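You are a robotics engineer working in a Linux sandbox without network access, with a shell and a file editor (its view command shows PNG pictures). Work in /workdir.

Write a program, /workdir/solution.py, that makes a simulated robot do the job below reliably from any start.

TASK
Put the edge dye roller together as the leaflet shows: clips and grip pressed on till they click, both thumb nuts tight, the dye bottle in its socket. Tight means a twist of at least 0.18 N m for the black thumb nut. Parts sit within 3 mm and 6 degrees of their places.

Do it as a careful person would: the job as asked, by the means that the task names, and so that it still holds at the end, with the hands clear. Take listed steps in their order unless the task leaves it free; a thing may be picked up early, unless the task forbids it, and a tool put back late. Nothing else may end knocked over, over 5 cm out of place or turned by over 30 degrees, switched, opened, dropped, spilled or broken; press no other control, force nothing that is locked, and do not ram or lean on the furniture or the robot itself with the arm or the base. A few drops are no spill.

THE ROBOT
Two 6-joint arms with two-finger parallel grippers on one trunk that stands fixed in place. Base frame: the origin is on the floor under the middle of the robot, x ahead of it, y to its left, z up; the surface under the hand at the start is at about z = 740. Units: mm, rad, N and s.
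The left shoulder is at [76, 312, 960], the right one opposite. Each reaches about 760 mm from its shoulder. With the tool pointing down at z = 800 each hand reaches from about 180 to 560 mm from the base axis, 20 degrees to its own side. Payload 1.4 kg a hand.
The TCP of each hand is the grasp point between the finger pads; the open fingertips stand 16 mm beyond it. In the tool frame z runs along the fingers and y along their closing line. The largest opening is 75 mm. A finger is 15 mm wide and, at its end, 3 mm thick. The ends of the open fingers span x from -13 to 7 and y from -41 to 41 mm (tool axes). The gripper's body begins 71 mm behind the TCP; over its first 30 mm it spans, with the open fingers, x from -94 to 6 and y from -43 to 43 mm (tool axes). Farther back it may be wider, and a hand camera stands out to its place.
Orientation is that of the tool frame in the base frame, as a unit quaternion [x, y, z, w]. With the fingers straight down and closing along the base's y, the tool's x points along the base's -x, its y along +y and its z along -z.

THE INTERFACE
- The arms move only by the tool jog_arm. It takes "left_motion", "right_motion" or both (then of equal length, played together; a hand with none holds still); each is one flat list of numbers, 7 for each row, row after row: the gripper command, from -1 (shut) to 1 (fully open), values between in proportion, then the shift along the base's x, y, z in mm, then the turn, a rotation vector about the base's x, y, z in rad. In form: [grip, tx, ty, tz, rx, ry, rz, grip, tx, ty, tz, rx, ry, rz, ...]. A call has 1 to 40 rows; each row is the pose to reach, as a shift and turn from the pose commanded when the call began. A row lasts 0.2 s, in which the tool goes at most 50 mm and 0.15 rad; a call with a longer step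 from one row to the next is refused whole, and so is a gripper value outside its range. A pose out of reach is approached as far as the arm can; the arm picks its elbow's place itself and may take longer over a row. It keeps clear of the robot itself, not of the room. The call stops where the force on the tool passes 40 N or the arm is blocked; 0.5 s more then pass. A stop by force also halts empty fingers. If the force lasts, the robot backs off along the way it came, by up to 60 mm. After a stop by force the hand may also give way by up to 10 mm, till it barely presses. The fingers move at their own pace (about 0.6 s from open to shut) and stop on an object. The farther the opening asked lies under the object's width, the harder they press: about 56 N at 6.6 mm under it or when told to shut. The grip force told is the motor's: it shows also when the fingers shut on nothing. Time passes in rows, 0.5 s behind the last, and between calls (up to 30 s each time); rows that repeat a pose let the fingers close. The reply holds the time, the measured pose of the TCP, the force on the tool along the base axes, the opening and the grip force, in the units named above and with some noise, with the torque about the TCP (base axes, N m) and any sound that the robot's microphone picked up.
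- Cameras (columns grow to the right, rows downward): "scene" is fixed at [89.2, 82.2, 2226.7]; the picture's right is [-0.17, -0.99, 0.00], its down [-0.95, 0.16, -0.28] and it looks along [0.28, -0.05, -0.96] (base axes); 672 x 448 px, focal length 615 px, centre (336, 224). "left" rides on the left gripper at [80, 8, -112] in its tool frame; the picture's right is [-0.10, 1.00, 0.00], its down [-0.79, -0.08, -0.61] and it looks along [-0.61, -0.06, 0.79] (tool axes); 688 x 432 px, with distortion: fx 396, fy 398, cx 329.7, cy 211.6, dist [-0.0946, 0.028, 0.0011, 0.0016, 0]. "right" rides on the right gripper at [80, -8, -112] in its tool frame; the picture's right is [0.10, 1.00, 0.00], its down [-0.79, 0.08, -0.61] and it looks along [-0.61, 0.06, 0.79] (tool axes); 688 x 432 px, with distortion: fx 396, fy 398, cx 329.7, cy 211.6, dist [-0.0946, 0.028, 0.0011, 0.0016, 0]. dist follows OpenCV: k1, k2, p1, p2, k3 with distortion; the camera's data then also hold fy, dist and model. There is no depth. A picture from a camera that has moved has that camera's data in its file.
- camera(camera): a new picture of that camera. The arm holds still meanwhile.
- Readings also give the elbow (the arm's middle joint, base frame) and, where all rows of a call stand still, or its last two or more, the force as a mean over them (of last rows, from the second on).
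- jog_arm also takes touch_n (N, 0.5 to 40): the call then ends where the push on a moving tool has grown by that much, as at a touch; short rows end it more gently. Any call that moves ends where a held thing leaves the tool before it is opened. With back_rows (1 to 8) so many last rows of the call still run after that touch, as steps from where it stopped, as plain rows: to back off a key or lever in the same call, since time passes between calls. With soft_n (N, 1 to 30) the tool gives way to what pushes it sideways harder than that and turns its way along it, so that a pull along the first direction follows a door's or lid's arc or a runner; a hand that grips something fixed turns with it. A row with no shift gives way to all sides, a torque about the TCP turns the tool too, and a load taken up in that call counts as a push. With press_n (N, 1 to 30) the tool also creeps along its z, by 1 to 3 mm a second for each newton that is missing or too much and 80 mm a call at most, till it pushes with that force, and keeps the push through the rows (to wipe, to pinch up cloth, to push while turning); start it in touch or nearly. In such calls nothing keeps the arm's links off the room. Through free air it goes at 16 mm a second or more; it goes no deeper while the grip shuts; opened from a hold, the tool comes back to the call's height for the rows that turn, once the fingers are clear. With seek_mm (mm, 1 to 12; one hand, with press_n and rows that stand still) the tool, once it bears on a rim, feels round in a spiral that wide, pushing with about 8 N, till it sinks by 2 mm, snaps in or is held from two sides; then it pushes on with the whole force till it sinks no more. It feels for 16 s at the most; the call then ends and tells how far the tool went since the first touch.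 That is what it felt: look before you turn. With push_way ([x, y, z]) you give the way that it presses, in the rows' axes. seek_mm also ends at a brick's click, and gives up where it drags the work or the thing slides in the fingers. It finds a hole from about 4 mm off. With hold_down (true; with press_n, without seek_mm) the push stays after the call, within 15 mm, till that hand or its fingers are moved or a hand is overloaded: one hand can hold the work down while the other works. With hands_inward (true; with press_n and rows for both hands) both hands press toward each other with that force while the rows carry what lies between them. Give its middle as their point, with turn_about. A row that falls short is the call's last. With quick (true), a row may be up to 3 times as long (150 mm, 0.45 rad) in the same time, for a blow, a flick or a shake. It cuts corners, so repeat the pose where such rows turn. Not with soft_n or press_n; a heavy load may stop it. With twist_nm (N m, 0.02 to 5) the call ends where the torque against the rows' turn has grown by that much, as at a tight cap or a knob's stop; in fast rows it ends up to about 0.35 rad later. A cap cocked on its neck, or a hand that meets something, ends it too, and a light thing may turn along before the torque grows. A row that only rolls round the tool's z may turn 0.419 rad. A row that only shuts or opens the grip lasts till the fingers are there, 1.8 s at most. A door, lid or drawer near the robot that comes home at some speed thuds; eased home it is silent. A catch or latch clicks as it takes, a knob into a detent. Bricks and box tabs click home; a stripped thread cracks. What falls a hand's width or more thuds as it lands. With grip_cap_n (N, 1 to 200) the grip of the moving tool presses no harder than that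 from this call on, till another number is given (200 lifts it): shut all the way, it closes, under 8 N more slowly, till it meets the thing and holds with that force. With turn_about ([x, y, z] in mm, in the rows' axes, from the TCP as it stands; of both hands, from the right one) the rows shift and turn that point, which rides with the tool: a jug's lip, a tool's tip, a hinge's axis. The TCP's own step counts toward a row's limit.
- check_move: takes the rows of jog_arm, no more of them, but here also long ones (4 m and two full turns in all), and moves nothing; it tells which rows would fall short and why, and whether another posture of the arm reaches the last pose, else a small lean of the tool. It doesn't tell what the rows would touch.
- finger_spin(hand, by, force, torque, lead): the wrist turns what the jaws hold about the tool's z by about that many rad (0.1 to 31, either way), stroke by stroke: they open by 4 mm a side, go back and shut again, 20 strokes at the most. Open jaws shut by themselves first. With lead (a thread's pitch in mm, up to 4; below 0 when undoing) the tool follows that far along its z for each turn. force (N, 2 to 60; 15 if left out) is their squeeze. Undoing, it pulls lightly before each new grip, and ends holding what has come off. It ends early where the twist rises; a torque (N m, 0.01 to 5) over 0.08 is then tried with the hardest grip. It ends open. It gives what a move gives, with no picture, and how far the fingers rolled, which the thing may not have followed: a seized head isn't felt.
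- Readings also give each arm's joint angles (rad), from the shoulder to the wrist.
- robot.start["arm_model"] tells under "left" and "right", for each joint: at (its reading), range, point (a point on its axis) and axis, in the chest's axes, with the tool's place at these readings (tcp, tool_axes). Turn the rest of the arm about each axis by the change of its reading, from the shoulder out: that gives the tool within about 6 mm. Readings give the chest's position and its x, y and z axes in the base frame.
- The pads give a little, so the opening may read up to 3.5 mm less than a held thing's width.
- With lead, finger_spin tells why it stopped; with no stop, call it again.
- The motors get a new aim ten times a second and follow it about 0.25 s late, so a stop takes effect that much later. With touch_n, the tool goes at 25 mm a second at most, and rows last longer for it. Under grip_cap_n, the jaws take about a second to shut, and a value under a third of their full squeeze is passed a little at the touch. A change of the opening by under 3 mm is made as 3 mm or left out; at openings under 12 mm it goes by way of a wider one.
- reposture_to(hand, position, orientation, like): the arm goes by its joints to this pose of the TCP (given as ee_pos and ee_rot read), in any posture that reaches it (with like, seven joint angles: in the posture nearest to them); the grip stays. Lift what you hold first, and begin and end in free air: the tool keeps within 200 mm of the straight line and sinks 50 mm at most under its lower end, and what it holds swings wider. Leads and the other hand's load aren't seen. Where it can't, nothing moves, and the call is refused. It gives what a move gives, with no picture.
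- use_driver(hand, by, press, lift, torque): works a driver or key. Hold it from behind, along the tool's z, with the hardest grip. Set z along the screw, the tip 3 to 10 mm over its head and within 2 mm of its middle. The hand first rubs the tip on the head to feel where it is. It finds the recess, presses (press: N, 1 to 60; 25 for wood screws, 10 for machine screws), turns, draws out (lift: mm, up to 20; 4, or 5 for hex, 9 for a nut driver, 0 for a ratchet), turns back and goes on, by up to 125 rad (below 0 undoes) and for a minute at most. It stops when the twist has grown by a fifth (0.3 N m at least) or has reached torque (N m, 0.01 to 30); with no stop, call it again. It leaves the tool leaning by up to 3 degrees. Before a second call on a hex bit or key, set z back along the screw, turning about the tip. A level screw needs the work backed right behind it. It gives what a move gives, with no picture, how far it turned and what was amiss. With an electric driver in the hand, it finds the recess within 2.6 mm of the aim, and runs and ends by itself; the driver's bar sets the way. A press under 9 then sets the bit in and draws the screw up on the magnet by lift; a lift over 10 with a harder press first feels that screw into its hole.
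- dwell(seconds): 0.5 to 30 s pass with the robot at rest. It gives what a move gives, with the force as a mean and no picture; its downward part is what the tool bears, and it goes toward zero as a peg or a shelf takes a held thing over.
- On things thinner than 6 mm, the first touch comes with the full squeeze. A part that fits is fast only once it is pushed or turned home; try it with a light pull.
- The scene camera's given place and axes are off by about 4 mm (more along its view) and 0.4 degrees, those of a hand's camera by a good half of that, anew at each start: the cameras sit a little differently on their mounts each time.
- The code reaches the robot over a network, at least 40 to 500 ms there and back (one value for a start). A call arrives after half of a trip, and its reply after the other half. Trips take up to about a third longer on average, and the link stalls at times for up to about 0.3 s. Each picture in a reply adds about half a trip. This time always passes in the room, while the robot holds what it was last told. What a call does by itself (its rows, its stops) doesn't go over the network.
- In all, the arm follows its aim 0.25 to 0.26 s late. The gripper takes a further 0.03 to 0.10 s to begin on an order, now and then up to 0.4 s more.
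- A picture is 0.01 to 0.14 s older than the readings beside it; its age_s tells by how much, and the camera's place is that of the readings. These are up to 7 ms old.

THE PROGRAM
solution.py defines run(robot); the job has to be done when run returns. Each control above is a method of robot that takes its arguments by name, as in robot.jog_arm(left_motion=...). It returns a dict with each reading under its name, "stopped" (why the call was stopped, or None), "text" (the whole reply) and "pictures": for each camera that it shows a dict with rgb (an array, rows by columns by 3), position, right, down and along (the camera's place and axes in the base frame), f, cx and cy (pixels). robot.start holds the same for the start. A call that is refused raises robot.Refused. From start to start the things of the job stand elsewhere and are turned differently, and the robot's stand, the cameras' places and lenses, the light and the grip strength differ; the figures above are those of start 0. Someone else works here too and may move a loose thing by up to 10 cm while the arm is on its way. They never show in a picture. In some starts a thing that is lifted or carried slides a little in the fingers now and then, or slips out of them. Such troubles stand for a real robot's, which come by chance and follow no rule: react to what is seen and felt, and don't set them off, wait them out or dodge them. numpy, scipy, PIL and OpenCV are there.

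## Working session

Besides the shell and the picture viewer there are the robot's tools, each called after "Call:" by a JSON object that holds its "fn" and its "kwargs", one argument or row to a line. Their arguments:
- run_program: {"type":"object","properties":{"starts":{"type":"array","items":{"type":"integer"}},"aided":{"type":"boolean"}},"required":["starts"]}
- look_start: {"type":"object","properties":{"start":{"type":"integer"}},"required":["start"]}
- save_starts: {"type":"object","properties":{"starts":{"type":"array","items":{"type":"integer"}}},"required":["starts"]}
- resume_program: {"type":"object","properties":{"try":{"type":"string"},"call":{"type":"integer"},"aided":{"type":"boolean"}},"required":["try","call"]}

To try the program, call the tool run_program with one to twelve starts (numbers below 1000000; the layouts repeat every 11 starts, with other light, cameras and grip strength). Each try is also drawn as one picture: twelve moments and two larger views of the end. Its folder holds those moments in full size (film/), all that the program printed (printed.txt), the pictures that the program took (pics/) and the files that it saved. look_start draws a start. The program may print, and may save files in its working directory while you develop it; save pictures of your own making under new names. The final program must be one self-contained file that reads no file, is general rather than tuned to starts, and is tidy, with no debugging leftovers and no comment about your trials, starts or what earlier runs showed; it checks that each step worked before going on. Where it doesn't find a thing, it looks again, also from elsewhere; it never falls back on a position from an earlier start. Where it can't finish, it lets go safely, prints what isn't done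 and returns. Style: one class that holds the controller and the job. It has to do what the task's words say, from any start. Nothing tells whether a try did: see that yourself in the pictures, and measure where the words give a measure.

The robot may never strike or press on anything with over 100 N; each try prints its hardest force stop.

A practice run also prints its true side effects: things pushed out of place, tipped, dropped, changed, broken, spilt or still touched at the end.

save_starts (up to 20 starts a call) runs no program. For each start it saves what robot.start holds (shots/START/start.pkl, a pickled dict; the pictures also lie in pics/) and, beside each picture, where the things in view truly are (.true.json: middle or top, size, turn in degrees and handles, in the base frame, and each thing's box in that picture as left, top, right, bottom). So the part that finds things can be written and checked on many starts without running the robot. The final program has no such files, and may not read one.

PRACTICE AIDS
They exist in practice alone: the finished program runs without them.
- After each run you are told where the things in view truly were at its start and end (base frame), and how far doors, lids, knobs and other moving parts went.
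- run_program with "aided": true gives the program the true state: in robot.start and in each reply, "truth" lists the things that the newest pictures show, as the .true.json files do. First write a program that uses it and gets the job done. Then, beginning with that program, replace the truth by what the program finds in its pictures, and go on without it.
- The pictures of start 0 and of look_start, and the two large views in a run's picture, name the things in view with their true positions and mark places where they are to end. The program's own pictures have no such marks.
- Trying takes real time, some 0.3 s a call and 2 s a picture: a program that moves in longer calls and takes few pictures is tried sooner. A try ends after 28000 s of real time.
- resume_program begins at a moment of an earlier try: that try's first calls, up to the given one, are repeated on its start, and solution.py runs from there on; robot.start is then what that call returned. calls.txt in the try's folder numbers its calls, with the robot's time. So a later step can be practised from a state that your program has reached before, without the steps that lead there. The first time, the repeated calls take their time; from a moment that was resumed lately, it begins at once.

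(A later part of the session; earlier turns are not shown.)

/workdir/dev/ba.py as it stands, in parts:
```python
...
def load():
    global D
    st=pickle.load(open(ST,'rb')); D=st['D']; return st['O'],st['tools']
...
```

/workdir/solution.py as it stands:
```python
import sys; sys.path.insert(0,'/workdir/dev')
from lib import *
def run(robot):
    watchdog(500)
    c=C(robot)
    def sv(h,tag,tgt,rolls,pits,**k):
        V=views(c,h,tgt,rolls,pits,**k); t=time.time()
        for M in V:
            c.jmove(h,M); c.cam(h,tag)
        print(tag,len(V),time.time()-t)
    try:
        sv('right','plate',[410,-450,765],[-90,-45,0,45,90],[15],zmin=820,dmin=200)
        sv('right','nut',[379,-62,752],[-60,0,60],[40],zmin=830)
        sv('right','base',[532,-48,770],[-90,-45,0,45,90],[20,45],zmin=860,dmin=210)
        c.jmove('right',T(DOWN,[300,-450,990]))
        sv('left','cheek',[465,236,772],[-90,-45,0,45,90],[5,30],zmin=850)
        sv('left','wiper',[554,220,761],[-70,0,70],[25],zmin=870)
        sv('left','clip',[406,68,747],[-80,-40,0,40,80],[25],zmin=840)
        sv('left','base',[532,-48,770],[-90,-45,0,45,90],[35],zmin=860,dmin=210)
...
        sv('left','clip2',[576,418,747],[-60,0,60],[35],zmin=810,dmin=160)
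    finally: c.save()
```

```bash
cd /workdir; cat src/a_geom.py
```

```text
from types import SimpleNamespace as Record

import cv2
import numpy as np
from scipy.ndimage import gaussian_filter1d
from scipy.spatial import ConvexHull
from scipy.spatial.transform import Rotation

X, Y, Z = np.eye(3)
inv = np.linalg.inv
norm = np.linalg.norm
rad = np.radians


# ---------------------------------------------------------------- geometry

def unit(v):
    return np.asarray(v, float) / (norm(v, axis=-1, keepdims=True) + 1e-12)


def rot(vector):
    return cv2.Rodrigues(np.array(vector, float))[0]


def turn(axis, degrees):
    return rot(np.asarray(axis) * rad(degrees))


def rotvec(R):
    return Rotation.from_matrix(R[:3, :3]).as_rotvec()


def frame(p=(0, 0, 0), R=None):
    M = np.eye(4)
    M[:3, 3] = p
    if R is not None:
        M[:3, :3] = R
    return M


def carry(M, points):
    return np.asarray(points, float) @ M[:3, :3].T + M[:3, 3]


def shifted(M, by):
    return frame(M[:3, 3] + by, M[:3, :3])


def nudged(M, twist):
    """M turned about its own origin by twist[3:] and shifted by twist[:3] (outer axes)."""
    return frame(M[:3, 3] + twist[:3], rot(twist[3:]) @ M[:3, :3])


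def gap(A, B):
    """The twist that takes pose B to pose A."""
    return np.r_[A[:3, 3] - B[:3, 3], rotvec(A[:3, :3] @ B[:3, :3].T)]


def heading(v):
    return np.degrees(np.arctan2(v[1], v[0]))


def angle(a, b):
    return np.degrees(np.arccos(np.clip(unit(a) @ unit(b), -1, 1)))


def swing(a, b):
    """The shortest turn that takes direction a to direction b."""
    return turn(unit(np.cross(a, b)), angle(a, b))


# ---------------------------------------------------------------- shapes
# A shape is a union of convex solids, with points sampled along its edges.

TONES = dict(table=(200, 200, 190), green=(52, 95, 70), wood=(170, 120, 66), red=(180, 42, 38),
             black=(45, 45, 47), blue=(40, 78, 155), brass=(175, 130, 25), cream=(200, 197, 182),
             brown=(52, 32, 28), white=(200, 200, 205), steel=(np.nan,) * 3)


def hull(corners, tone, step=3.0, edges=True):
    corners = np.array(corners, float)
    planes = np.unique(ConvexHull(corners).equations.round(4) + 0.0, axis=0)
    on = np.abs(corners @ planes[:, :3].T + planes[:, 3]) < 0.03
    rows = []
    for i in range(len(planes) if edges else 0):
        for j in range(i):
            both = corners[on[:, i] & on[:, j]]
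            if len(both) == 2:
                n = max(1, round(norm(both[1] - both[0]) / step))
                for s in (np.arange(n) + 0.5) / n:
                    rows.append([both[0] + s * (both[1] - both[0]), unit(both[1] - both[0]),
                                 planes[i, :3], planes[j, :3]])
    return Record(planes=planes, corners=corners, tone=tone, rows=np.reshape(rows, (-1, 4, 3)))


def box(xs, ys, zs, tone, step=3.0, edges=True):
    return hull([(x, y, z) for x in xs for y in ys for z in zs], tone, step, edges)


def rod(centre, axis, span, radius, tone, step=3.0, hole=False):
    """A cylinder, or a cone where two radii are given; a hole shows its rims and hides nothing."""
    u = unit(np.cross(axis, Y if abs(axis[2]) > 0.9 else Z))
    v = np.cross(axis, u)
    radii = np.broadcast_to(radius, 2)
    ends = [np.array(centre, float) + s * axis for s in span]

    def spoke(a):
        return np.cos(a) * u + np.sin(a) * v

    def side(a):
        return unit(spoke(a) + axis * (radii[0] - radii[1]) / (span[1] - span[0]))

    rows = []
    for end, r, sign in zip(ends, radii, (-1, 1)):
        for a in np.linspace(0, 2 * np.pi, max(12, round(2 * np.pi * r / step)), endpoint=False):
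            rows.append([end + r * spoke(a), spoke(a + np.pi / 2), sign * axis, -side(a) if hole else side(a)])
    n = max(2, round((span[1] - span[0]) / step))
    for a in np.arange(0 if hole else 30) * np.pi / 15:
        p, q = (end + r * spoke(a) for end, r in zip(ends, radii))
        for s in (np.arange(n) + 0.5) / n:
            rows.append([p + s * (q - p), unit(q - p), side(a - np.pi / 30), side(a + np.pi / 30)])
    corners = [end + r * spoke(a) for end, r in zip(ends, radii) for a in np.arange(12) * np.pi / 6]
    solid = hull(corners, tone, edges=False)
    solid.rows, solid.hole = np.array(rows), hole
    return solid


def depth_in(solid, points):
    return -(points @ solid.planes[:, :3].T + solid.planes[:, 3]).max(axis=-1)


def shape(*parts):
    """Joins solids and drops the edges that the union hides or smooths over."""
    solids = [s for s in parts if not getattr(s, 'hole', False)]
    rows, tones, owners = [], [], []
    for k, part in enumerate(parts):
        p, _, n1, n2 = part.rows.transpose(1, 0, 2)
        keep = np.ones(len(p), bool)
        if not getattr(part, 'hole', False):
            others = [s for s in solids if s is not part]
            alike = [s for s in others if s.tone == part.tone]

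            def inside(a, b, among):
                return sum((depth_in(s, p + 0.2 * (a * n1 + b * n2)) > 0 for s in among), np.zeros(len(p))) > 0

            keep = ~inside(1, 1, others) | (inside(1, -1, others) != inside(-1, 1, others))
            keep &= inside(1, 1, others) | ~(inside(1, -1, alike) | inside(-1, 1, alike))
        rows.append(part.rows[keep])
        tones += [TONES[part.tone]] * keep.sum()
        owners += [k] * keep.sum()
    return Record(solids=solids, parts=parts, rows=np.concatenate(rows), tones=np.reshape(tones, (-1, 3)),
                  owners=np.array(owners), corners=np.concatenate([s.corners for s in solids]))


def first_hits(items, eye, points):
    """Where the rays from eye through points first meet the placed shapes: fraction of the way, and tone."""
    rays = points - eye
    reach = np.full(len(points), np.inf)
    tones = np.tile(np.array(TONES['table'], float), (len(points), 1))
    ways = unit(rays)
    for form, pose in items:
        start, local = carry(inv(pose), eye), rays @ pose[:3, :3]
        for solid in form.solids:
            middle = solid.corners.mean(axis=0)
            size = norm(solid.corners - middle, axis=1).max()
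            to = carry(pose, middle) - eye
            near = np.flatnonzero(to @ to - (ways @ to) ** 2 < size ** 2)
            if not len(near):
                continue
            slope = local[near] @ solid.planes[:, :3].T + 1e-12
            t = -(solid.planes[:, :3] @ start + solid.planes[:, 3]) / slope
            enter = np.where(slope < 0, t, 0).max(axis=1)
            hit = (enter < np.where(slope > 0, t, np.inf).min(axis=1)) & (enter < reach[near])
            reach[near[hit]] = enter[hit]
            tones[near[hit]] = TONES[solid.tone]
    return reach, tones


# ---------------------------------------------------------------- pictures

def project(picture, camera, points):
    """Pixels and depths of points, seen from the camera pose."""
    c = carry(inv(camera), points)
    depth = np.maximum(c[..., 2], 1.0)
    x, y = np.clip(c[..., 0] / depth, -1.5, 1.5), np.clip(c[..., 1] / depth, -1.5, 1.5)
    k1, k2, p1, p2, k3 = picture.get('dist', np.zeros(5))
    r2 = x * x + y * y
    gain = 1 + r2 * (k1 + r2 * (k2 + r2 * k3))
    u = x * gain + 2 * p1 * x * y + p2 * (r2 + 2 * x * x)
    v = y * gain + p1 * (r2 + 2 * y * y) + 2 * p2 * x * y
    pixels = np.stack([u * picture['f'] + picture['cx'], v * picture.get('fy', picture['f']) + picture['cy']], -1)
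    return pixels, c[..., 2]


def sight(picture, camera, pixels):
    """Unit rays through pixels."""
    K = np.array([[picture['f'], 0, picture['cx']], [0, picture.get('fy', picture['f']), picture['cy']], [0, 0, 1]])
    flat = cv2.undistortPoints(np.reshape(pixels, (-1, 1, 2)).astype(float), K,
                               np.array(picture.get('dist', np.zeros(5)), float))[:, 0]
    return unit(np.c_[flat, np.ones(len(flat))] @ camera[:3, :3].T)


def given_camera(picture):
    axes = np.array([picture['right'], picture['down'], picture['along']]).T
    return frame(picture['position'], Rotation.from_matrix(axes).as_matrix())


def in_frame(picture, pixels, depth, border=3):
    height, width = picture['rgb'].shape[:2]
    return (depth > 30) & (pixels > border).all(-1) & (pixels < (width - border, height - border)).all(-1)


def outline(picture, camera, form, pose, scene):
    """The edge points of a placed shape that the camera should see, and the colour step due at each."""
    eye = camera[:3, 3]
    p = carry(pose, form.rows[:, 0])
    along, n1, n2 = (form.rows[:, k] @ pose[:3, :3].T for k in (1, 2, 3))
    way = unit(eye - p)
    f1, f2 = (n1 * way).sum(1), (n2 * way).sum(1)
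    rim = f1 * f2 < 0
    pixels, depth = project(picture, camera, p)
    crease = (f1 > 0.06) & (f2 > 0.06) & ((n1 * n2).sum(1) < 0.9)
    k = np.flatnonzero((rim | crease) & in_frame(picture, pixels, depth) & (np.abs((along * way).sum(1)) < 0.97))
    across = unit(np.cross(along[k], way[k]))
    across *= np.sign((across * (n1 + n2)[k]).sum(1, keepdims=True) + 1e-9)
    beside = np.where(rim[k], depth[k] * 1.2 / picture['f'], 0)
    reach, tones = first_hits(scene, eye, p[k] + across * beside[:, None])
    clear = (1 - reach) * depth[k] < np.where(rim[k], 2.2, 0.7)
    due = np.where(rim[k, None], tones - form.tones[k], np.nan)
    k, across, due = k[clear], across[clear], due[clear]
    run = unit(project(picture, camera, p[k] + 0.5 * along[k])[0] - pixels[k])
    normal = run[:, ::-1] * (1, -1)
    step = ((project(picture, camera, p[k] + 0.1 * across)[0] - pixels[k]) * normal).sum(1, keepdims=True) * 10
    return Record(index=k, points=p[k], pixels=pixels[k], normal=normal * np.sign(step), due=due, rim=rim[k],
                  gain=across * np.abs(step))


def edge_marks(picture, line, span, count=5):
    """For each outline point the likeliest edges within span pixels across it: offsets and strengths."""
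    offsets = np.arange(-span - 3, span + 3.01, 0.5)
    grid = line.pixels[:, None] + offsets[None, :, None] * line.normal[:, None]
    run = (line.normal[:, ::-1] * (1, -1))[:, None]
    colours = sum(cv2.remap(picture['levels'], (grid + s * run).astype(np.float32), None, cv2.INTER_LINEAR,
                            borderMode=cv2.BORDER_REPLICATE) for s in (-1.3, 0, 1.3)) / 3
    slope = gaussian_filter1d(colours, 1.3, axis=1, order=1) * 2
    known = np.nan_to_num(norm(line.due, axis=1)) > 45
    way = np.where(known[:, None], unit(np.nan_to_num(line.due)), 0)
    size = norm(slope, axis=2)
    fits = np.where(known[:, None], np.clip(0.25 + 1.5 * (slope * way[:, None]).sum(2) / (size + 1e-6), 0.03, 1), 1)
    floor = 2.0 + 0.035 * colours.mean(axis=2) + np.where(known, 0.03 * np.nan_to_num(norm(line.due, axis=1)), 0)[:, None]
    a, b, c = size[:, :-2], size[:, 1:-1], size[:, 2:]
    strength = np.where((b > a) & (b >= c) & (np.abs(offsets[1:-1]) <= span),
                        (fits * size ** 2 / (size ** 2 + floor ** 2))[:, 1:-1], 0)
    where = offsets[1:-1] + 0.25 * np.clip((a - c) / np.minimum(a - 2 * b + c, -1e-6), -1, 1)
    best = np.argsort(-strength, axis=1)[:, :count]
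    return np.take_along_axis(where, best, 1), np.take_along_axis(strength, best, 1)


def support(where, strength, moved, blur):
    """How well marks lie on an outline that was moved across itself, and each mark's share in that."""
    near = strength * np.exp(-0.5 * ((where - moved[:, None]) / blur) ** 2)
    total = near.sum(1) + 0.12
    return near.max(1), near / total[:, None]


def best_shift(J, where, strength, spread, mean, search, rng):
    """The parameter change (prior: mean, and spread as a matrix root) that lays an outline on its marks.

    Returns the change and the information that the picture gives about it."""
    A = J @ spread
    zero = np.linalg.lstsq(spread, -mean, rcond=None)[0]
    rest = J @ mean
    worth = min(1.0, 6.0 / np.sqrt(len(J)))

    def settle(e, blurs):
        for blur in blurs:
            share = support(where, strength, A @ e + rest, blur)[1]
            w = share.sum(1) * worth / blur ** 2
            aim = (share * where).sum(1) / (share.sum(1) + 1e-9) - rest
            e = np.linalg.solve((A.T * w) @ A + np.eye(len(e)), A.T @ (w * aim))
        fit = support(where, strength, A @ e + rest, 1.0)[0]
        return worth * np.log(fit + 0.2).sum() - 0.5 * e @ e, e, w

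    seeds = [zero]
    if search:
        span = np.abs(where[strength > 0]).max(initial=1) + 4
        bins = np.arange(-span, span, 0.5)
        few = rng.permutation(len(J))[:260]
        tries = rng.normal(size=(2500, len(zero))) * rng.uniform(0.3, 1.3, (2500, 1))
        for blur, keep in ((max(2.0, span / 7), 60), (max(1.6, span / 12), 30), (1.3, 6)):
            table = np.log(0.2 + (strength[few, :, None] * np.exp(
                -0.5 * ((where[few, :, None] - bins) / blur) ** 2)).max(1))
            at = np.clip((tries @ A[few].T + rest[few] + span) * 2 + 0.5, 0, len(bins) - 1).astype(int)
            score = table[np.arange(len(few)), at].mean(1) * len(J) * worth - 0.5 * (tries ** 2).sum(1)
            kept = tries[np.argsort(-score)[:keep]]
            scatter = np.linalg.cholesky(inv(A.T @ A / len(A) * len(zero) / blur ** 2 + 4 * np.eye(len(zero))))
            tries = np.repeat(kept, 30, axis=0) + rng.normal(size=(30 * keep, len(zero))) @ scatter.T
        seeds += list(kept)
    _, e, w = max((settle(e, (1.8, 1.4, 1.1, 0.9, 0.8, 0.7)) for e in seeds), key=lambda r: r[0])
    return spread @ e + mean, (J.T * w) @ J
```

```bash
cd /workdir; cat dev/lib.py; cat dev/mock.py; cat dev/vis.py; cat dev/shapes0.py
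```

```text
import numpy as np, pickle, os, sys, time, cv2, signal, threading
from scipy.spatial.transform import Rotation as Rot
np.set_printoptions(precision=2,suppress=True,linewidth=200)
def watchdog(sec):
    def h(*a): raise SystemExit('WATCHDOG')
    signal.signal(signal.SIGALRM,h); signal.alarm(int(sec))
    t=threading.Timer(sec+30,lambda:os._exit(3)); t.daemon=True; t.start()
DOWN=np.array([[-1,0,0],[0,1,0],[0,0,-1.]])
def Rv(v): return cv2.Rodrigues(np.array(v,float))[0]
def rv(R): return Rot.from_matrix(R).as_rotvec()
def Rx(a): return Rv([np.radians(a),0,0])
def Ry(a): return Rv([0,np.radians(a),0])
def Rz(a): return Rv([0,0,np.radians(a)])
def T(R=np.eye(3),p=(0,0,0)):
    M=np.eye(4); M[:3,:3]=R; M[:3,3]=p; return M
inv=np.linalg.inv
J=[0,1,3,4,5,6]
SH={'left':np.array([60,300.,960]),'right':np.array([60,-300.,960])}
L1,L2,L3,L4,OFF,BEND=264.,252.24,74.0,166.3,44.,0.2402
LIM=np.array([[-2.5,2.5],[-1.53,2.05],[.3,3.05],[-1.535,1.535],[-1.535,1.535],[-2.059,2.059]])
def canon(h,q7):
    q=np.array(q7,float)[J]; s=1 if h=='left' else -1
    return np.array([-s*q[0],q[1],q[2],q[3],s*(q[4]-np.pi/2),s*q[5]])
def fk(h,q):
    a=q[1];b=a+q[2]-BEND;t=q[1]+q[2]+q[3]
    r=20+L1*np.sin(a)+L2*np.sin(b)+L3*np.sin(t); z=L1*np.cos(a)+L2*np.cos(b)+L3*np.cos(t)
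    R=Rv([0,0,q[0]])@Rv([0,t-np.pi,0])@Rv([q[4],0,0])@Rv([0,0,q[5]])@DOWN
    return T(R,SH[h]+[r*np.cos(q[0]),r*np.sin(q[0]),z]+R@[OFF,0,L4])
def ik(h,M):
    R=M[:3,:3]; W=M[:3,3]-R@[OFF,0,L4]-SH[h]
    az=np.arctan2(W[1],W[0]); A=Rv([0,0,-az])@R@DOWN
    p=np.arctan2(A[0,2],A[2,2]); s=-np.arcsin(np.clip(A[1,2],-1,1)); ro=np.arctan2(A[1,0],A[1,1])
    t=p+np.pi; r=np.hypot(W[0],W[1])-20-L3*np.sin(t); z=W[2]-L3*np.cos(t)
    c=(r*r+z*z-L1*L1-L2*L2)/(2*L1*L2); e=np.arccos(np.clip(c,-1,1))
    a=np.arctan2(r,z)-np.arctan2(L2*np.sin(e),L1+L2*np.cos(e))
    q=np.array([az,a,e+BEND,t-a-e-BEND,s,ro])
    m=min((q-LIM[:,0]).min(),(LIM[:,1]-q).min())
    return q,(m if c<1 else min(m,-(c-1)*3))
CAM={'left':T(np.array([[-.10,1,0],[-.79,-.08,-.61],[-.61,-.06,.79]]).T,[80,8,-112]),
     'right':T(np.array([[.10,1,0],[-.79,.08,-.61],[-.61,.06,.79]]).T,[80,-8,-112])}
def pose(r,h): return T(Rot.from_quat(r[h+'_ee_rot']).as_matrix(),r[h+'_ee_pos'])
class C:
    def __init__(s,robot):
        s.r=robot; s.last=robot.start; s.log=[]; s.mv=[]
        s.cmd={h:pose(s.last,h) for h in('left','right')}
        s.g={h:float(np.clip(round(s.last[h+'_gripper_width']/37.5-1,2),-1,1)) for h in s.cmd}
    def q(s,h): return canon(h,s.last[h+'_joint angles'])
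    def rows(s,h,P,**k):
        for a in range(0,len(P),38):
            M0=s.cmd[h]; rows=[]
            for F in P[a:a+38]: rows+=[s.g[h],*(F[:3,3]-M0[:3,3]),*rv(F[:3,:3]@M0[:3,:3].T)]
            s.last=s.r.jog_arm(**{h+'_motion':[float(x) for x in rows]},**k); s.cmd[h]=F.copy()
            s.mv.append((h,s.cmd[h].copy(),{k:v for k,v in s.last.items() if k not in('pictures','truth')}))
            if s.last['stopped']: print('STOP',s.last['stopped']); break
        return s.last
    def move(s,h,M,g=None,v=35,hold=1,**k):
        if g is not None: s.g[h]=g
        M0=s.cmd[h]; d=M[:3,3]-M0[:3,3]; r=rv(M[:3,:3]@M0[:3,:3].T)
        n=int(max(np.linalg.norm(d)/v,np.linalg.norm(r)/.12))+1
        return s.rows(h,[T(Rv(r*i/n)@M0[:3,:3],M0[:3,3]+d*i/n) for i in list(range(1,n+1))+[n]*hold],**k)
    def jmove(s,h,M,g=None):
        q0,_=ik(h,s.cmd[h]); q1,m=ik(h,M); assert m>0
        if g is not None: s.g[h]=g
        n=int(max(abs(q1-q0)[[0,4,5]].sum()/.12+abs((q1-q0)[1:4].sum())/.12,abs(q1-q0).max()/.1,np.linalg.norm(M[:3,3]-s.cmd[h][:3,3])/30))+1
        P=[fk(h,q0+(q1-q0)*i/n) for i in range(1,n+1)]; P.append(M)
        for F in P: F[2,3]=max(F[2,3],min(s.cmd[h][2,3],M[2,3]))
        s.rows(h,P)
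        if s.last['stopped']: raise SystemExit
    def cam(s,h,tag=''):
        r=s.r.camera(camera=h); p=dict(r['pictures'][h]); p['tag']=tag; p['hand']=h; p['truth']=r.get('truth'); p['read']={k:v for k,v in s.last.items() if k not in('pictures','truth')}
        p['cmd']=s.cmd.get(h); s.log.append(p); return p
    def save(s): pickle.dump(s.log,open('log.pkl','wb')); pickle.dump(s.mv,open('mv.pkl','wb'))
def views(c,h,tgt,rolls,pits,zmin=850,dmin=160,off=(-.50,.86)):
    out=[]
    for pit in pits:
      for roll in rolls:
        az=np.degrees(np.arctan2(*(np.array(tgt[:2])-SH[h][:2])[::-1]))
        R=Rz(az)@Ry(-pit)@Rz(roll)@DOWN
        for d in range(dmin,330,10):
            p=np.array(tgt)-R@(np.array([off[0],0,off[1]])*d+CAM[h][:3,3])
            if p[2]<zmin or (p+R@CAM[h][:3,3])[2]<zmin+30 or (p+R@[-94,0,-71])[2]<zmin: continue
            M=T(R,p)
            if ik(h,M)[1]>.06: out.append(M)
            break
      rolls=rolls[::-1]
    return out
import sys,runpy; sys.path.insert(0,'/workdir/dev')
from lib import *
class Mock:
    class Refused(Exception): pass
    def __init__(s,st=4):
        s.start=pickle.load(open(f'/workdir/shots/{st}/start.pkl','rb')); s.st=dict(s.start); s.n=0; s.np=0; s.rowsn=0
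        s.cmd={h:pose(s.st,h) for h in('left','right')}
    def jog_arm(s,left_motion=None,right_motion=None,**k):
        s.n+=1
        for h,m in(('left',left_motion),('right',right_motion)):
            if m is None: continue
            m=np.array(m).reshape(-1,7); assert len(m)<=40 and abs(m[:,0]).max()<=1
            s.rowsn+=len(m); M0=s.cmd[h]; prev=M0
            for r in m:
                F=T(Rv(r[4:])@M0[:3,:3],M0[:3,3]+r[1:4])
                assert np.linalg.norm(F[:3,3]-prev[:3,3])<50 and np.linalg.norm(rv(F[:3,:3]@prev[:3,:3].T))<.15,'step'
                if ik(h,F)[1]<0: print('unreachable row',h,F[:3,3])
                prev=F
            s.cmd[h]=F; q=ik(h,F)[0]; g=1 if h=='left' else -1
            s.st=dict(s.st); s.st[h+'_ee_pos']=list(F[:3,3]); s.st[h+'_ee_rot']=list(Rot.from_matrix(F[:3,:3]).as_quat())
            s.st[h+'_joint angles']=[-g*q[0],q[1],0,q[2],q[3],g*q[4]+np.pi/2,g*q[5]]; s.st[h+'_gripper_width']=(m[-1,0]+1)*37.5
        return s.st
    def camera(s,camera): s.np+=1; return {'pictures':{camera:dict(s.start['pictures'][camera],rgb=None)}}
    def __getattr__(s,n): return lambda **k:s.st
if __name__=='__main__':
    watchdog(100); os.chdir('/workdir/tmp'); m=Mock(); runpy.run_path('/workdir/solution.py')['run'](m); print('calls',m.n,'pics',m.np,'rows',m.rowsn)
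import sys; sys.path.insert(0,'/workdir/dev')
import lib,pickle,time,os
exec(open('/workdir/src/a_geom.py').read())
np.set_printoptions(precision=2,suppress=True,linewidth=200)
rng=np.random.default_rng(0)
def prep(p):
    if 'levels' not in p: p['levels']=p['rgb'].astype(np.float32)
    return p
def finger_block(w):
    P=[]
    for s in(-1,1):
        P.append(hull([(x,s*(w/2+y),z) for x,y,z in[(9,-1,18),(9,4,18),(-16,-1,14),(-16,4,14),(9,-1,-75),(9,38,-75),(-60,-1,-75),(-60,38,-75)]],'black',edges=False))
    P.append(box((-94,8),(-75,75),(-110,-62),'black',edges=False))
    return shape(*P)
def draw(p,cam,items,scene,sc=2,crop=None,col=(255,0,255),im=None):
    if im is None: im=cv2.resize(p['rgb'],None,fx=sc,fy=sc,interpolation=cv2.INTER_CUBIC)
    for f,M in items:
        l=outline(p,cam,f,M,scene)
        for q in l.pixels: cv2.circle(im,tuple(((q+.5)*sc*16-8).round().astype(int)),12,col,-1,cv2.LINE_AA,4)
    return im
def show(ims,out='/workdir/tmp/a.png',cols=2,flip=True):
    ims=[(i[::-1,::-1] if flip else i) for i in ims]
    H=max(i.shape[0] for i in ims);W=max(i.shape[1] for i in ims)
    ims=[np.pad(i,((0,H-i.shape[0]),(0,W-i.shape[1]),(0,0))) for i in ims]
    while len(ims)%cols: ims.append(ims[0]*0)
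    cv2.imwrite(out,np.vstack([np.hstack(ims[i:i+cols]) for i in range(0,len(ims),cols)])[:,:,::-1])
def crop(im,p,cam,pts,sc,m=15):
    uv=project(p,cam,pts)[0]; a=np.clip(uv.min(0)-m,0,None)*sc; b=(uv.max(0)+m)*sc
    return im[int(a[1]):int(b[1]),int(a[0]):int(b[0])]
def fitcam(p,cam,items,st,sr,spans=(30,12,5,4),pivot=None):
    """6-dof camera fit; items fixed in the world"""
    prep(p); h=p['hand']; mount=inv(lib.pose(p['read'],h))@given_camera(p)
    tool0=cam@inv(mount); tool=tool0.copy(); fb=finger_block(p['read'][h+'_gripper_width'])
    S=np.diag([st]*3+[rad(sr)]*3)
    for it,span in enumerate(spans):
        cam=tool@mount; scene=items+[(fb,tool)]; Js=[];W=[];St=[]
        for f,M in items:
            l=outline(p,cam,f,M,scene)
            if not len(l.index): continue
            Js.append(-np.c_[l.gain,np.cross(l.points-tool[:3,3],l.gain)]); w,s=edge_marks(p,l,span); W.append(w);St.append(s)
        J,W,St=map(np.concatenate,(Js,W,St))
        d,H=best_shift(J,W,St,S,gap(tool0,tool),span>6,rng); tool=nudged(tool,d)
    q=support(W,St,J@d,1.)[0]
    return tool@mount,tool,q.mean(),len(q),H
D=dict(
 base=dict(bx0=-80,bx1=80,by0=-98,by1=98,bz=12,px0=62,px1=78,py0=-17,py1=33,pz=69,sx=70,sy=26,sz=92,sr=3.2,c=35,wi=5.5,wo=9,li=45.5,lo=49,wz=26,r0=49,r1=52,ry=18,rz=18,ox=44,oy=75,oz=30,oro=21,ori=17.5,tw=12,tl=120,tz=2.5),
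 cheek=dict(nw=4.5,nz=34,s0=28,s1=34,sz=32),
 wiper=dict(h=18,t=15),
 clip=dict(z=6,h=14.4,pl=4,pw=5),
 roller=dict(w=10,r=28,ar=4,a0=-68,a1=42,c0=24,c1=28,cr=6),
 grip=dict(r=16,h=10.5,hr=4),
 nut=dict(r=13.5,z=11,cr=9.5,hr=3.3,h=25),
 bottle=dict(r=16,l0=18,l1=52,b=60,s=68,cr=9,c=80,n0=4.5,n1=2,h=97),
 trough=dict(w=2.5,x=48,y=26,h=28),
 plate=dict(hx=70,hy=20,hr=3.8,wx=23,w0=-20,w1=5,t=5),
 fence=dict(t=4,wx=40,w=-9.5,hx=70,hy=0,hr=3.8),
 lboard=dict(z=9,rl=30,r0=5.5,r1=11,rz=17),
 rboard=dict(z=9,bx=45,bw=4,b0=-148,b1=-17,bz=21),
)
def S_base(d):
    d=Record(**d); g='green'; P=[box((d.bx0,d.bx1),(d.by0,d.by1),(0,d.bz),g,4.01)]
    for s in (-1,1):
        P+=[box((s*d.px0,s*d.px1),(d.py0,d.py1),(d.bz,d.pz),g)]
        P+=[rod((s*d.sx,d.sy,0),Z,(d.pz,d.sz),d.sr,'steel',2)]
        c=s*d.c; z=(d.bz,d.wz)
        P+=[box((-d.lo,d.lo),(c-d.wo,c-d.wi),z,g),box((-d.lo,d.lo),(c+d.wi,c+d.wo),z,g),box((-d.lo,-d.li),(c-d.wi,c+d.wi),z,g),box((d.li,d.lo),(c-d.wi,c+d.wi),z,g)]
        P+=[box((s*d.r0,s*d.r1),(-d.ry,d.ry),(d.bz,d.rz),g)]
        P+=[box((-d.tw,d.tw),(d.by1 if s>0 else d.by0,s*d.tl),(0,d.tz),'steel')]
    P+=[rod((d.ox,d.oy,0),Z,(d.bz,d.oz),d.oro,g),rod((d.ox,d.oy,0),Z,(d.bz,d.oz),d.ori,g,hole=True)]
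    return shape(*P)
def S_cheek(d):
    d=Record(**d); y=(-5,5)
    return shape(*[box(x,y,(0,z),'steel',2.01) for x,z in(((-45,d.n0),46),((d.n0,d.n1),d.nz),((d.n1,d.s0),46),((d.s0,d.s1),d.sz),((d.s1,45),46))])
def S_wiper(d): return shape(box((-2.5,2.5),(-46,46),(0,d['h']),'black',2.01),box((-2.5,2.5),(-d['t'],d['t']),(d['h'],24),'black',2.01))
def S_clip(d): return shape(box((-14,14),(-7,7),(d['z'],d['h']),'red',1.51),box((-d['pl'],d['pl']),(-d['pw'],d['pw']),(0,d['z']),'red',1.51))
def S_roller(d):
    d=Record(**d); o=(0,0,0)
    return shape(rod(o,Y,(-d.w,d.w),d.r,'brass'),rod(o,Y,(d.a0,d.a1),d.ar,'steel',2),rod(o,Y,(d.c0,d.c1),d.cr,'steel',2),rod(o,Y,(-d.c1,-d.c0),d.cr,'steel',2))
def S_grip(d): return shape(rod((0,0,0),Y,(-d['h'],d['h']),d['r'],'black',2),rod((0,0,0),Y,(-5,d['h']),d['hr'],'black',1.5,hole=True))
def S_nut(d): return shape(rod((0,0,0),Z,(d['z'],d['h']),d['r'],'black',2),rod((0,0,0),Z,(0,d['z']),d['cr'],'steel',2),rod((0,0,0),Z,(0,d['h']),d['hr'],'black',1.5,hole=True))
def S_bottle(d):
    d=Record(**d); o=(0,0,0)
    return shape(rod(o,Z,(0,d.l0),d.r,'brown'),rod(o,Z,(d.l0,d.l1),d.r,'white'),rod(o,Z,(d.l1,d.b),d.r,'brown'),rod(o,Z,(d.b,d.s),(d.r,d.cr),'brown'),rod(o,Z,(d.s,d.c),d.cr,'white'),rod(o,Z,(d.c,d.h),(d.n0,d.n1),'white'))
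def S_trough(d):
    d=Record(**d); z=(0,d.h); c='cream'; xi=d.x-d.w; yi=d.y-d.w
    return shape(box((-d.x,d.x),(-d.y,-yi),z,c),box((-d.x,d.x),(yi,d.y),z,c),box((-d.x,-xi),(-yi,yi),z,c),box((xi,d.x),(-yi,yi),z,c),box((-xi,xi),(-yi,yi),(0,d.w),c))
def S_plate(d):
    d=Record(**d); z=(0,d.t); c='steel'
    return shape(box((-80,80),(-29,d.w0),z,c),box((-80,80),(d.w1,29),z,c),box((-80,d.wa),(d.w0,d.w1),z,c),box((d.wx,80),(d.w0,d.w1),z,c),*[rod((s*d.hx,d.hy,0),Z,z,d.hr,c,1.5,hole=True) for s in(-1,1)])
def S_fence(d):
    d=Record(**d); c='blue'
    return shape(box((-80,80),(-13.5,13.5),(0,d.t),c),box((d.wa,d.wx),(-13.5,d.w),(d.t,20),c),*[rod((s*d.hx,d.hy,0),Z,(0,d.t),d.hr,c,1.5,hole=True) for s in(-1,1)])
def S_lboard(d):
    d=Record(**d)
    return shape(box((-85,85),(-145,145),(0,d.z),'wood',4.01),*[box((-30-d.rl,-30+d.rl),(c+s*d.r0,c+s*d.r1),(d.z,d.rz),'wood') for c in(25,-35) for s in(-1,1)])
def S_rboard(d):
    d=Record(**d)
    return shape(box((-90,90),(-150,150),(0,d.z),'wood',4.01),*[box((s*d.bx-d.bw,s*d.bx+d.bw),(d.b0,d.b1),(d.z,d.bz),'wood') for s in(-1,1)])
```

```bash
cd /workdir; cat dev/ba.py; cat solution.py; ls start0 start0/pics runs/007_start4 | head -40; cat runs/007_start4/calls.txt | head -20; python3 -c "
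import pickle
s=pickle.load(open('shots/0/start.pkl','rb'))
print(s.keys()); print(s['text'][:3000])
"; cat shots/0/pics/000_scene.true.json
```

```text
exec(open('/workdir/dev/vis.py').read()); exec(open('/workdir/dev/shapes0.py').read())
from scipy.spatial import cKDTree
L=[prep(p) for p in pickle.load(open('/workdir/dev/survey.pkl','rb'))]
def F(x,y,z,a): return frame((x,y,z),turn(Z,a))
def objs():
    O={'base':('base',F(532,-46,740,0),8),'lboard':('lboard',F(495,239,740,-4),.4),'cheek1':('cheek',F(467,266,749,-4),.4),'cheek2':('cheek',F(463,206,749,-4),.4),'wiper':('wiper',F(554,220,749,-4),.4),
     'clip1':('clip',F(576,418,740,20),.4),'clip2':('clip',F(406,68,747,167)@frame(R=turn(X,-90))@frame((0,0,-7.2)),.4),'nut1':('nut',F(379,-62,740,0),.4),'nut2':('nut',F(404,-159,740,0),.4),
     'bottle':('bottle',F(656,231,740,0),.4),'trough':('trough',F(701,373,740,-57),.4)}
    O.update({'rboardA':('rboard',F(419,-362,740,-7),.4),'rollerA':('roller',F(380,-271,781,-7)@frame((0,10,0)),.5),'plateA':('plate',F(413,-413,761,-7),.4),'fenceA':('fence',F(404,-487,761,-7),.4),'gripA':('grip',F(474,-237,765,-7),.4)})
    O.update({'rboardB':('rboard',F(414,-339,740,-9),.4),'rollerB':('roller',F(379,-243,781,-10)@frame((0,10,0)),.5),'gripB':('grip',F(475,-217,765,-27),.4)})
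    return O
O0=objs(); ST='/workdir/dev/ba_state.pkl'
def names(i): return [n for n in O0 if n[-1] not in 'AB' or (n[-1]=='A')==(i<20)]
FB=finger_block(75)
def build(): return {k:globals()['S_'+k](D[k]) for k in D}
def mount(p): return inv(lib.pose(p['read'],p['hand']))@given_camera(p)
def load():
    global D
    st=pickle.load(open(ST,'rb')); D=st['D']; return st['O'],st['tools']
def save(O,tools): pickle.dump(dict(D=D,O=O,tools=tools),open(ST,'wb'))
def cams(O,tools,spans,st,sr,ids=None):
    Sh=build()
    for i in ids or range(len(L)):
        p=L[i]; items=[(Sh[O0[n][0]],O[n]) for n in names(i)]
        _,tools[i],q,n,_=fitcam(p,tools[i]@mount(p),items,st,sr,spans); g=gap(tools[i],lib.pose(p['read'],p['hand']))
        print(i,p['hand'],round(q,2),n,g[:3],np.degrees(g[3:]))
def ba(O,tools,blurs,dsig=2,ids=None):
    ids=list(ids or range(len(L)))
    for blur in blurs:
        Sh=build(); dP={}; col={}; n=0
        for k in D:
            A=Sh[k].rows; key=lambda r:np.c_[r[:,0],r[:,2]*3,r[:,3]*3]; dP[k]=[]
            for a in D[k]:
                B=globals()['S_'+k](dict(D[k],**{a:D[k][a]+.01})).rows
                dist,j=cKDTree(key(B)).query(key(A)); d=(B[j,0]-A[:,0])/.01; d[dist>.05]=0; dP[k].append(d)
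            dP[k]=np.stack(dP[k],2); col[k]=np.arange(n,n+len(D[k])); n+=len(D[k])
        nd=n
        for o in O: col['o'+o]=np.arange(n,n+3); n+=3
        for i in ids: col[i]=np.arange(n,n+6); n+=6
        H=np.zeros((n,n)); b=np.zeros(n); H[np.arange(nd),np.arange(nd)]=1/dsig**2; qs=[]
        for o in O:
            s=O0[o][2]; w=1/np.array([s,s,rad(s)])**2; H[col['o'+o],col['o'+o]]+=w; b[col['o'+o]]+=w*gap(O0[o][1],O[o])[[0,1,5]]
        for i in ids:
            p=L[i]; tool=tools[i]; cam=tool@mount(p); scene=[(Sh[O0[o][0]],O[o]) for o in names(i)]+[(FB,tool)]
            w=1/np.array([8]*3+[.05]*3)**2; H[col[i],col[i]]+=w; b[col[i]]+=w*gap(lib.pose(p['read'],p['hand']),tool)
            for o in names(i):
                k=O0[o][0]; l=outline(p,cam,Sh[k],O[o],scene)
                if not len(l.index): continue
                W,St=edge_marks(p,l,int(blur*3+2)); q,sh=support(W,St,np.zeros(len(W)),blur); qs.append(q)
                w=sh.sum(1)/blur**2*.3; r=(sh*W).sum(1)/(sh.sum(1)+1e-9)
                Jm=np.c_[np.einsum('ni,nik->nk',l.gain@O[o][:3,:3],dP[k][l.index]),l.gain[:,:2],np.cross(l.points-O[o][:3,3],l.gain)[:,2],-l.gain,-np.cross(l.points-tool[:3,3],l.gain)]
                c=np.r_[col[k],col['o'+o],col[i]]; H[np.ix_(c,c)]+=(Jm.T*w)@Jm; b[c]+=Jm.T@(w*r)
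        x=np.linalg.solve(H,b)*1.3; sd=np.sqrt(np.diag(inv(H)))
        for k in D:
            for a,j in zip(D[k],col[k]): D[k][a]=float(round(D[k][a]+x[j],2))
        for o in O: e=x[col['o'+o]]; O[o]=nudged(O[o],np.array([e[0],e[1],0,0,0,e[2]]))
        for i in ids: tools[i]=nudged(tools[i],x[col[i]])
        print('blur',blur,'q',np.concatenate(qs).mean().round(3),flush=True)
    for k in D: print(k,' '.join(f'{a}={D[k][a]}'+('?' if sd[j]>.25 else '') for a,j in zip(D[k],col[k])))
    print({o:(O[o][:3,3].round(1).tolist(),round(float(heading(O[o][:3,0])),1)) for o in O})
def look(O,tools,pairs,sc=3,cols=3,out='/workdir/tmp/a.png'):
    Sh=build(); ims=[]
    for i,o,*z in pairs:
        s=z[0] if z else sc
        p=L[i]; cam=tools[i]@mount(p); items=[(Sh[O0[n][0]],O[n]) for n in names(i)]
        ims.append(crop(draw(p,cam,items,items+[(FB,tools[i])],s),p,cam,carry(O[o],Sh[O0[o][0]].corners),s,8)[:620,:660])
    show(ims,out,cols)
import sys; sys.path.insert(0,'/workdir/dev')
from lib import *
def run(robot):
    watchdog(500)
    c=C(robot)
    def sv(h,tag,tgt,rolls,pits,**k):
        V=views(c,h,tgt,rolls,pits,**k); t=time.time()
        for M in V:
            c.jmove(h,M); c.cam(h,tag)
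        print(tag,len(V),time.time()-t)
    try:
        sv('right','plate',[410,-450,765],[-90,-45,0,45,90],[15],zmin=820,dmin=200)
        sv('right','nut',[379,-62,752],[-60,0,60],[40],zmin=830)
        sv('right','base',[532,-48,770],[-90,-45,0,45,90],[20,45],zmin=860,dmin=210)
        c.jmove('right',T(DOWN,[300,-450,990]))
        sv('left','cheek',[465,236,772],[-90,-45,0,45,90],[5,30],zmin=850)
        sv('left','wiper',[554,220,761],[-70,0,70],[25],zmin=870)
        sv('left','clip',[406,68,747],[-80,-40,0,40,80],[25],zmin=840)
        sv('left','base',[532,-48,770],[-90,-45,0,45,90],[35],zmin=860,dmin=210)
        sv('left','bottle',[656,231,790],[-50,0,50],[30],zmin=865,dmin=190)
        sv('left','trough',[701,373,754],[-60,0,60],[35],zmin=865,dmin=190)
        sv('left','clip2',[576,418,747],[-60,0,60],[35],zmin=810,dmin=160)
    finally: c.save()
runs/007_start4:
calls.txt
film
film.png
log.pkl
mv.pkl
pics
printed.txt
solution.py

start0:
pics

start0/pics:
000_left.json
000_left.png
000_right.json
000_right.png
000_scene.json
000_scene.png
1 4.6 s jog_arm
2 4.8 s camera
3 7.3 s jog_arm
4 7.5 s camera
5 10.1 s jog_arm
6 10.2 s camera
7 12.8 s jog_arm
8 12.9 s camera
9 15.5 s jog_arm
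10 15.6 s camera
11 23.6 s jog_arm
12 23.7 s camera
13 25.7 s jog_arm
14 25.8 s camera
15 29.6 s jog_arm
16 29.7 s camera
17 32.3 s jog_arm
18 32.5 s camera
19 35.0 s jog_arm
20 35.2 s camera
dict_keys(['stopped', 'text', 'clock', 'left_ee_pos', 'left_ee_rot', 'left_wrist_force', 'left_ft_torque', 'left_gripper_width', 'left_gripper_force', 'left_joint angles', 'left_elbow', 'right_ee_pos', 'right_ee_rot', 'right_wrist_force', 'right_ft_torque', 'right_gripper_width', 'right_gripper_force', 'right_joint angles', 'right_elbow', 'chest position', 'chest axes', 'pictures', 'arm_model'])
clock: 0.0
left_ee_pos: [250.4, 478.7, 992.8]
left_ee_rot: [-0.002, 1.0, 0.008, 0.0]
left_wrist_force: [0.5, 0.3, -0.2]
left_ft_torque: [0.0, 0.03, 0.0]
left_gripper_width: 75.0
left_gripper_force: 0.1
left_joint angles: [-0.644, 0.077, 0.0, 1.695, 1.36, 1.583, -0.641]
left_elbow: [92.0, 324.0, 1223.0]
right_ee_pos: [313.7, -112.9, 993.6]
right_ee_rot: [-0.001, 1.0, 0.004, 0.0]
right_wrist_force: [0.4, 0.0, -0.5]
right_ft_torque: [-0.04, 0.01, 0.0]
right_gripper_width: 75.0
right_gripper_force: 0.0
right_joint angles: [0.559, 0.305, 0.0, 1.419, 1.414, 1.566, 0.557]
right_elbow: [143.9, -247.1, 1212.0]
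chest position: [-0.1, 0.1, 960.1]
chest axes: [[1.0, 0.0, 0.0], [0.0, 1.0, 0.0], [0.0, 0.0, 1.0]]
{"time_s": 0.0, "things": [{"name": "dye trough", "centre": [550.0, 440.0, 759.0], "size": [52.0, 96.0, 28.0], "yaw": 3.0, "tilt": 6, "foot_top_z": [740.0, 779.0], "box": [138, 218, 181, 248]}, {"name": "small dye bottle", "centre": [471.0, 356.0, 797.0], "size": [32.0, 32.0, 97.0], "yaw": 77.0, "tilt": 0, "foot_top_z": [749.0, 846.0], "box": [186, 247, 204, 266]}, {"name": "bearing cheek", "centre": [480.0, 293.0, 772.0], "size": [10.0, 90.0, 46.0], "yaw": -100.0, "tilt": 0, "foot_top_z": [749.0, 795.0], "box": [217, 229, 226, 270]}, {"name": "bearing cheek", "centre": [470.0, 233.0, 772.0], "size": [10.0, 90.0, 46.0], "yaw": -100.0, "tilt": 0, "foot_top_z": [749.0, 795.0], "box": [242, 230, 250, 270]}, {"name": "black wiper bar", "centre": [562.0, 238.0, 761.0], "size": [92.0, 5.0, 24.0], "yaw": -100.0, "tilt": 0, "foot_top_z": [749.0, 773.0], "box": [221, 213, 259, 218]}, {"name": "brass roller", "centre": [497.0, -286.0, 781.0], "size": [56.0, 56.0, 110.0], "yaw": -180.0, "tilt": 90, "foot_top_z": [748.0, 814.0], "box": [442, 194, 474, 214]}, {"name": "steel work plate", "centre": [547.0, -423.0, 763.0], "size": [58.0, 160.0, 5.0], "yaw": -90.0, "tilt": 0, "foot_top_z": [761.0, 766.0], "box": [481, 149, 518, 212]}, {"name": "blue guide fence", "centre": [548.0, -497.0, 771.0], "size": [27.0, 160.0, 20.0], "yaw": -90.0, "tilt": 0, "foot_top_z": [761.0, 781.0], "box": [514, 146, 541, 206]}, {"name": "red bearing clip", "centre": [428.0, 35.0, 747.0], "size": [14.0, 28.0, 14.0], "yaw": 153.0, "tilt": 180, "foot_top_z": [740.0, 754.0], "box": [323, 251, 335, 260]}, {"name": "red bearing clip", "centre": [653.0, 175.0, 747.0], "size": [14.0, 28.0, 14.0], "yaw": -17.0, "tilt":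 0, "foot_top_z": [740.0, 755.0], "box": [255, 176, 267, 183]}, {"name": "black turning grip", "centre": [586.0, -241.0, 765.0], "size": [32.0, 32.0, 21.0], "yaw": -90.0, "tilt": 89, "foot_top_z": [749.0, 781.0], "box": [421, 170, 431, 184]}, {"name": "black thumb nut", "centre": [352.0, -235.0, 752.0], "size": [28.0, 28.0, 25.0], "yaw": -77.0, "tilt": 0, "foot_top_z": [740.0, 765.0], "box": [437, 261, 449, 273]}, {"name": "black thumb nut", "centre": [682.0, -122.0, 752.0], "size": [28.0, 28.0, 25.0], "yaw": -34.0, "tilt": 0, "foot_top_z": [740.0, 765.0], "box": [368, 144, 379, 156]}, {"name": "roller parts board", "centre": [505.0, 263.0, 750.0], "size": [290.0, 170.0, 21.0], "yaw": -100.0, "tilt": 0, "foot_top_z": [740.0, 761.0], "box": [173, 208, 293, 275]}, {"name": "roller rest", "centre": [547.0, -372.0, 762.0], "size": [300.0, 180.0, 44.0], "yaw": -90.0, "tilt": 0, "foot_top_z": [740.0, 784.0], "box": [414, 144, 544, 223]}]}
```

View /workdir/start0/pics/000_scene.png

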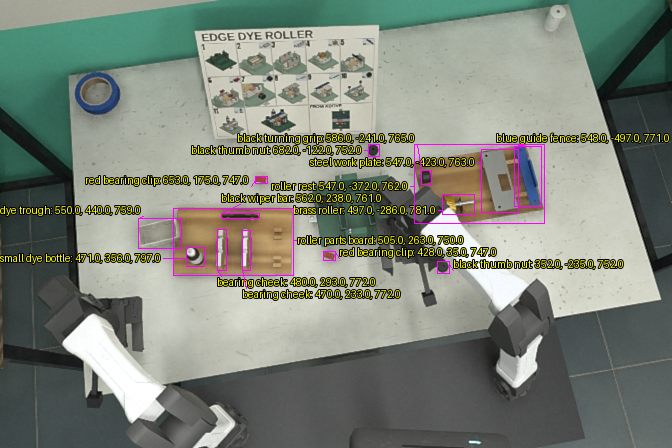

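```bash
cd /workdir; ls runs/003_start0 runs/004_start0 runs/003_start0/pics runs/004_start0/pics runs/005_start4/pics runs/006_start4/pics| head -120; cat tmp/mont.py; cat runs/004_start0/solution.py | head -40
```

```text
runs/003_start0:
calls.txt
film
film.png
log.pkl
pics
printed.txt
solution.py

runs/003_start0/pics:
000_left.json
000_left.png
000_right.json
000_right.png
000_scene.json
000_scene.png
002_right.json
002_right.png
004_right.json
004_right.png
007_right.json
007_right.png
009_right.json
009_right.png
013_left.json
013_left.png
015_left.json
015_left.png
016_scene.json
016_scene.png

runs/004_start0:
calls.txt
film
film.png
log.pkl
pics
printed.txt
solution.py

runs/004_start0/pics:
000_left.json
000_left.png
000_right.json
000_right.png
000_scene.json
000_scene.png
004_left.json
004_left.png
006_left.json
006_left.png
008_left.json
008_left.png
011_left.json
011_left.png
013_left.json
013_left.png
015_left.json
015_left.png
018_left.json
018_left.png
020_left.json
020_left.png
022_left.json
022_left.png
026_right.json
026_right.png
029_right.json
029_right.png
031_right.json
031_right.png

runs/005_start4/pics:
000_left.json
000_left.png
000_right.json
000_right.png
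000_scene.json
000_scene.png
002_right.json
002_right.png
005_right.json
005_right.png
007_right.json
007_right.png
010_right.json
010_right.png
012_right.json
012_right.png
015_right.json
015_right.png
017_right.json
017_right.png
020_right.json
020_right.png
022_right.json
022_right.png
025_right.json
025_right.png
027_right.json
027_right.png
030_right.json
030_right.png
032_right.json
032_right.png
035_right.json
035_right.png
037_right.json
037_right.png

runs/006_start4/pics:
000_left.json
000_left.png
000_right.json
000_right.png
000_scene.json
000_scene.png
002_right.json
002_right.png
005_right.json
import sys,cv2,numpy as np
# usage: mont.py out scale cols rot files...
out,sc,cols,rot=sys.argv[1],float(sys.argv[2]),int(sys.argv[3]),int(sys.argv[4])
ims=[]
for f in sys.argv[5:]:
    im=cv2.imread(f)
    if rot and 'scene' not in f: im=im[::-1,::-1].copy()
    im=cv2.resize(im,(int(688*sc),int(432*sc)),interpolation=cv2.INTER_CUBIC if sc>1 else cv2.INTER_AREA)
    cv2.putText(im,f.split('/')[-1][:-4],(5,15),0,.5,(0,0,255),1)
    ims.append(im)
while len(ims)%cols: ims.append(ims[0]*0)
cv2.imwrite(out,np.vstack([np.hstack(ims[i:i+cols]) for i in range(0,len(ims),cols)]))
import sys; sys.path.insert(0,'/workdir/dev')
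from lib import *
def run(robot):
    c=C(robot)
    c.move('right',T(DOWN,[300,-450,990]))
    lf=np.array([855,58,873.]); up=np.array([193*np.cos(np.radians(-7)),193*np.sin(np.radians(-7)),265]); up/=np.linalg.norm(up)
    rt=np.array([np.cos(np.radians(-97)),np.sin(np.radians(-97)),0]); n=np.cross(rt,up)
    print(n)
    for h,us in(('left',(-150,-50,50)),('right',(150,))):
      for u in us:
        for v in (70,-10,-100):
            tgt=lf+rt*u+up*v
            sh=np.array([60,300 if h=='left' else -300])
            yaw=np.degrees(np.arctan2(tgt[1]-sh[1],tgt[0]-sh[0]))*.6
            best=None
            for d in range(60,400,10):
                for pit in (40,50,60,70):
                    R=Rz(yaw)@Ry(-pit)@DOWN
                    dirn=R@np.array([-.55,0,.83])
                    p=tgt-dirn*d
                    q,e=c.kin[h].ik(T(R,p),margin=.15)
                    if e<1 and (p-lf)@n>55 and p[2]>830 and q[2]>.5: best=T(R,p);break
                if best is not None:break
            print(d,pit)
            c.move(h,best); c.cam(h)
      if h=='left': c.move(h,T(DOWN,[280,450,990]))
    c.save()
```

View /workdir/runs/007_start4/film.png

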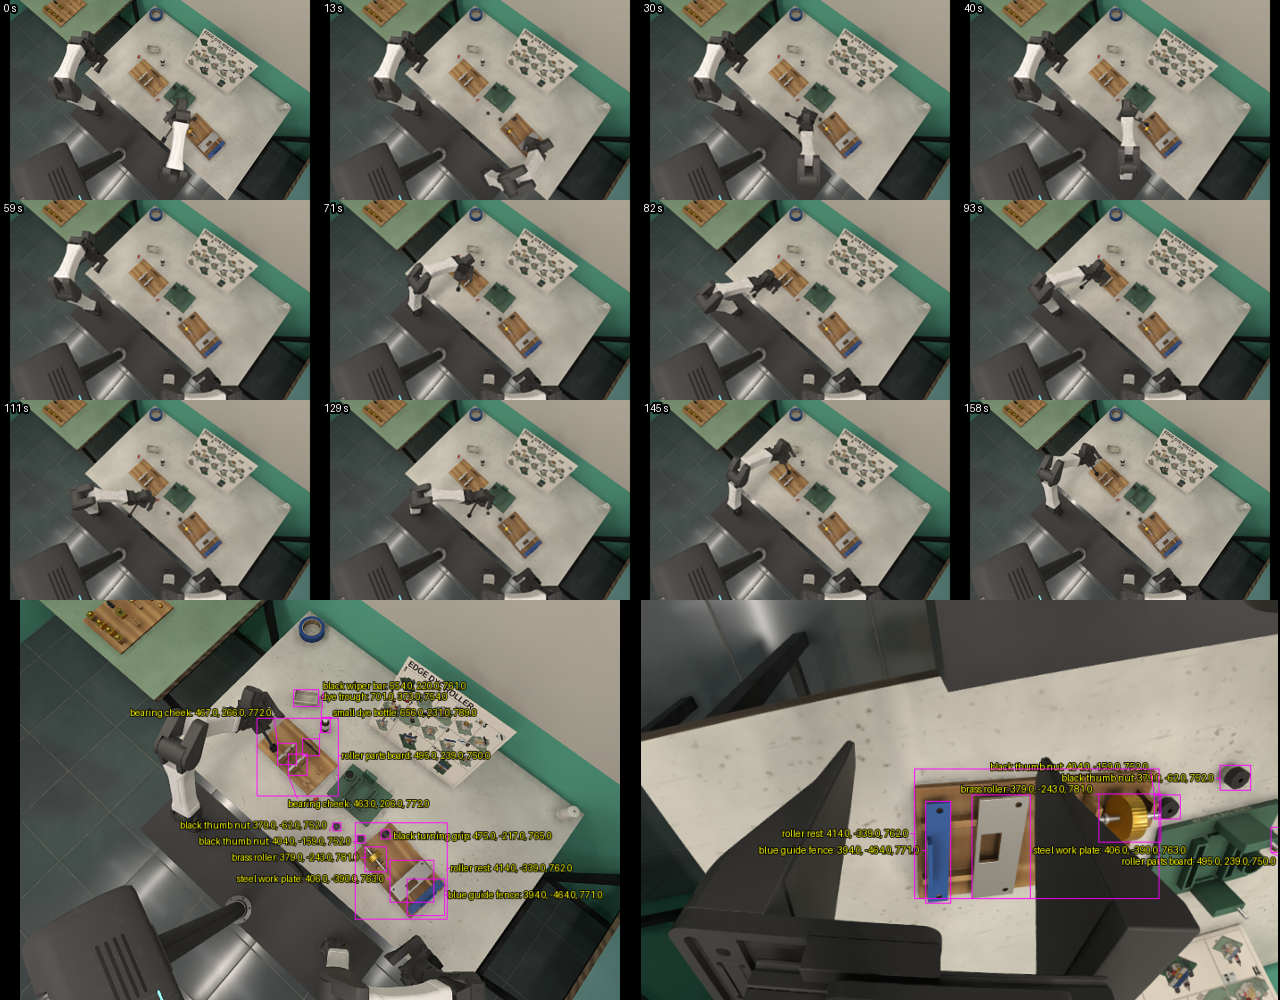

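```bash
cd /workdir; python3 tmp/mont.py tmp/a.png 1.0 2 1 runs/004_start0/pics/{006,008,013,015,020,022}_left.png runs/004_start0/pics/{029,031}_right.png
```

```text
(no output)
```

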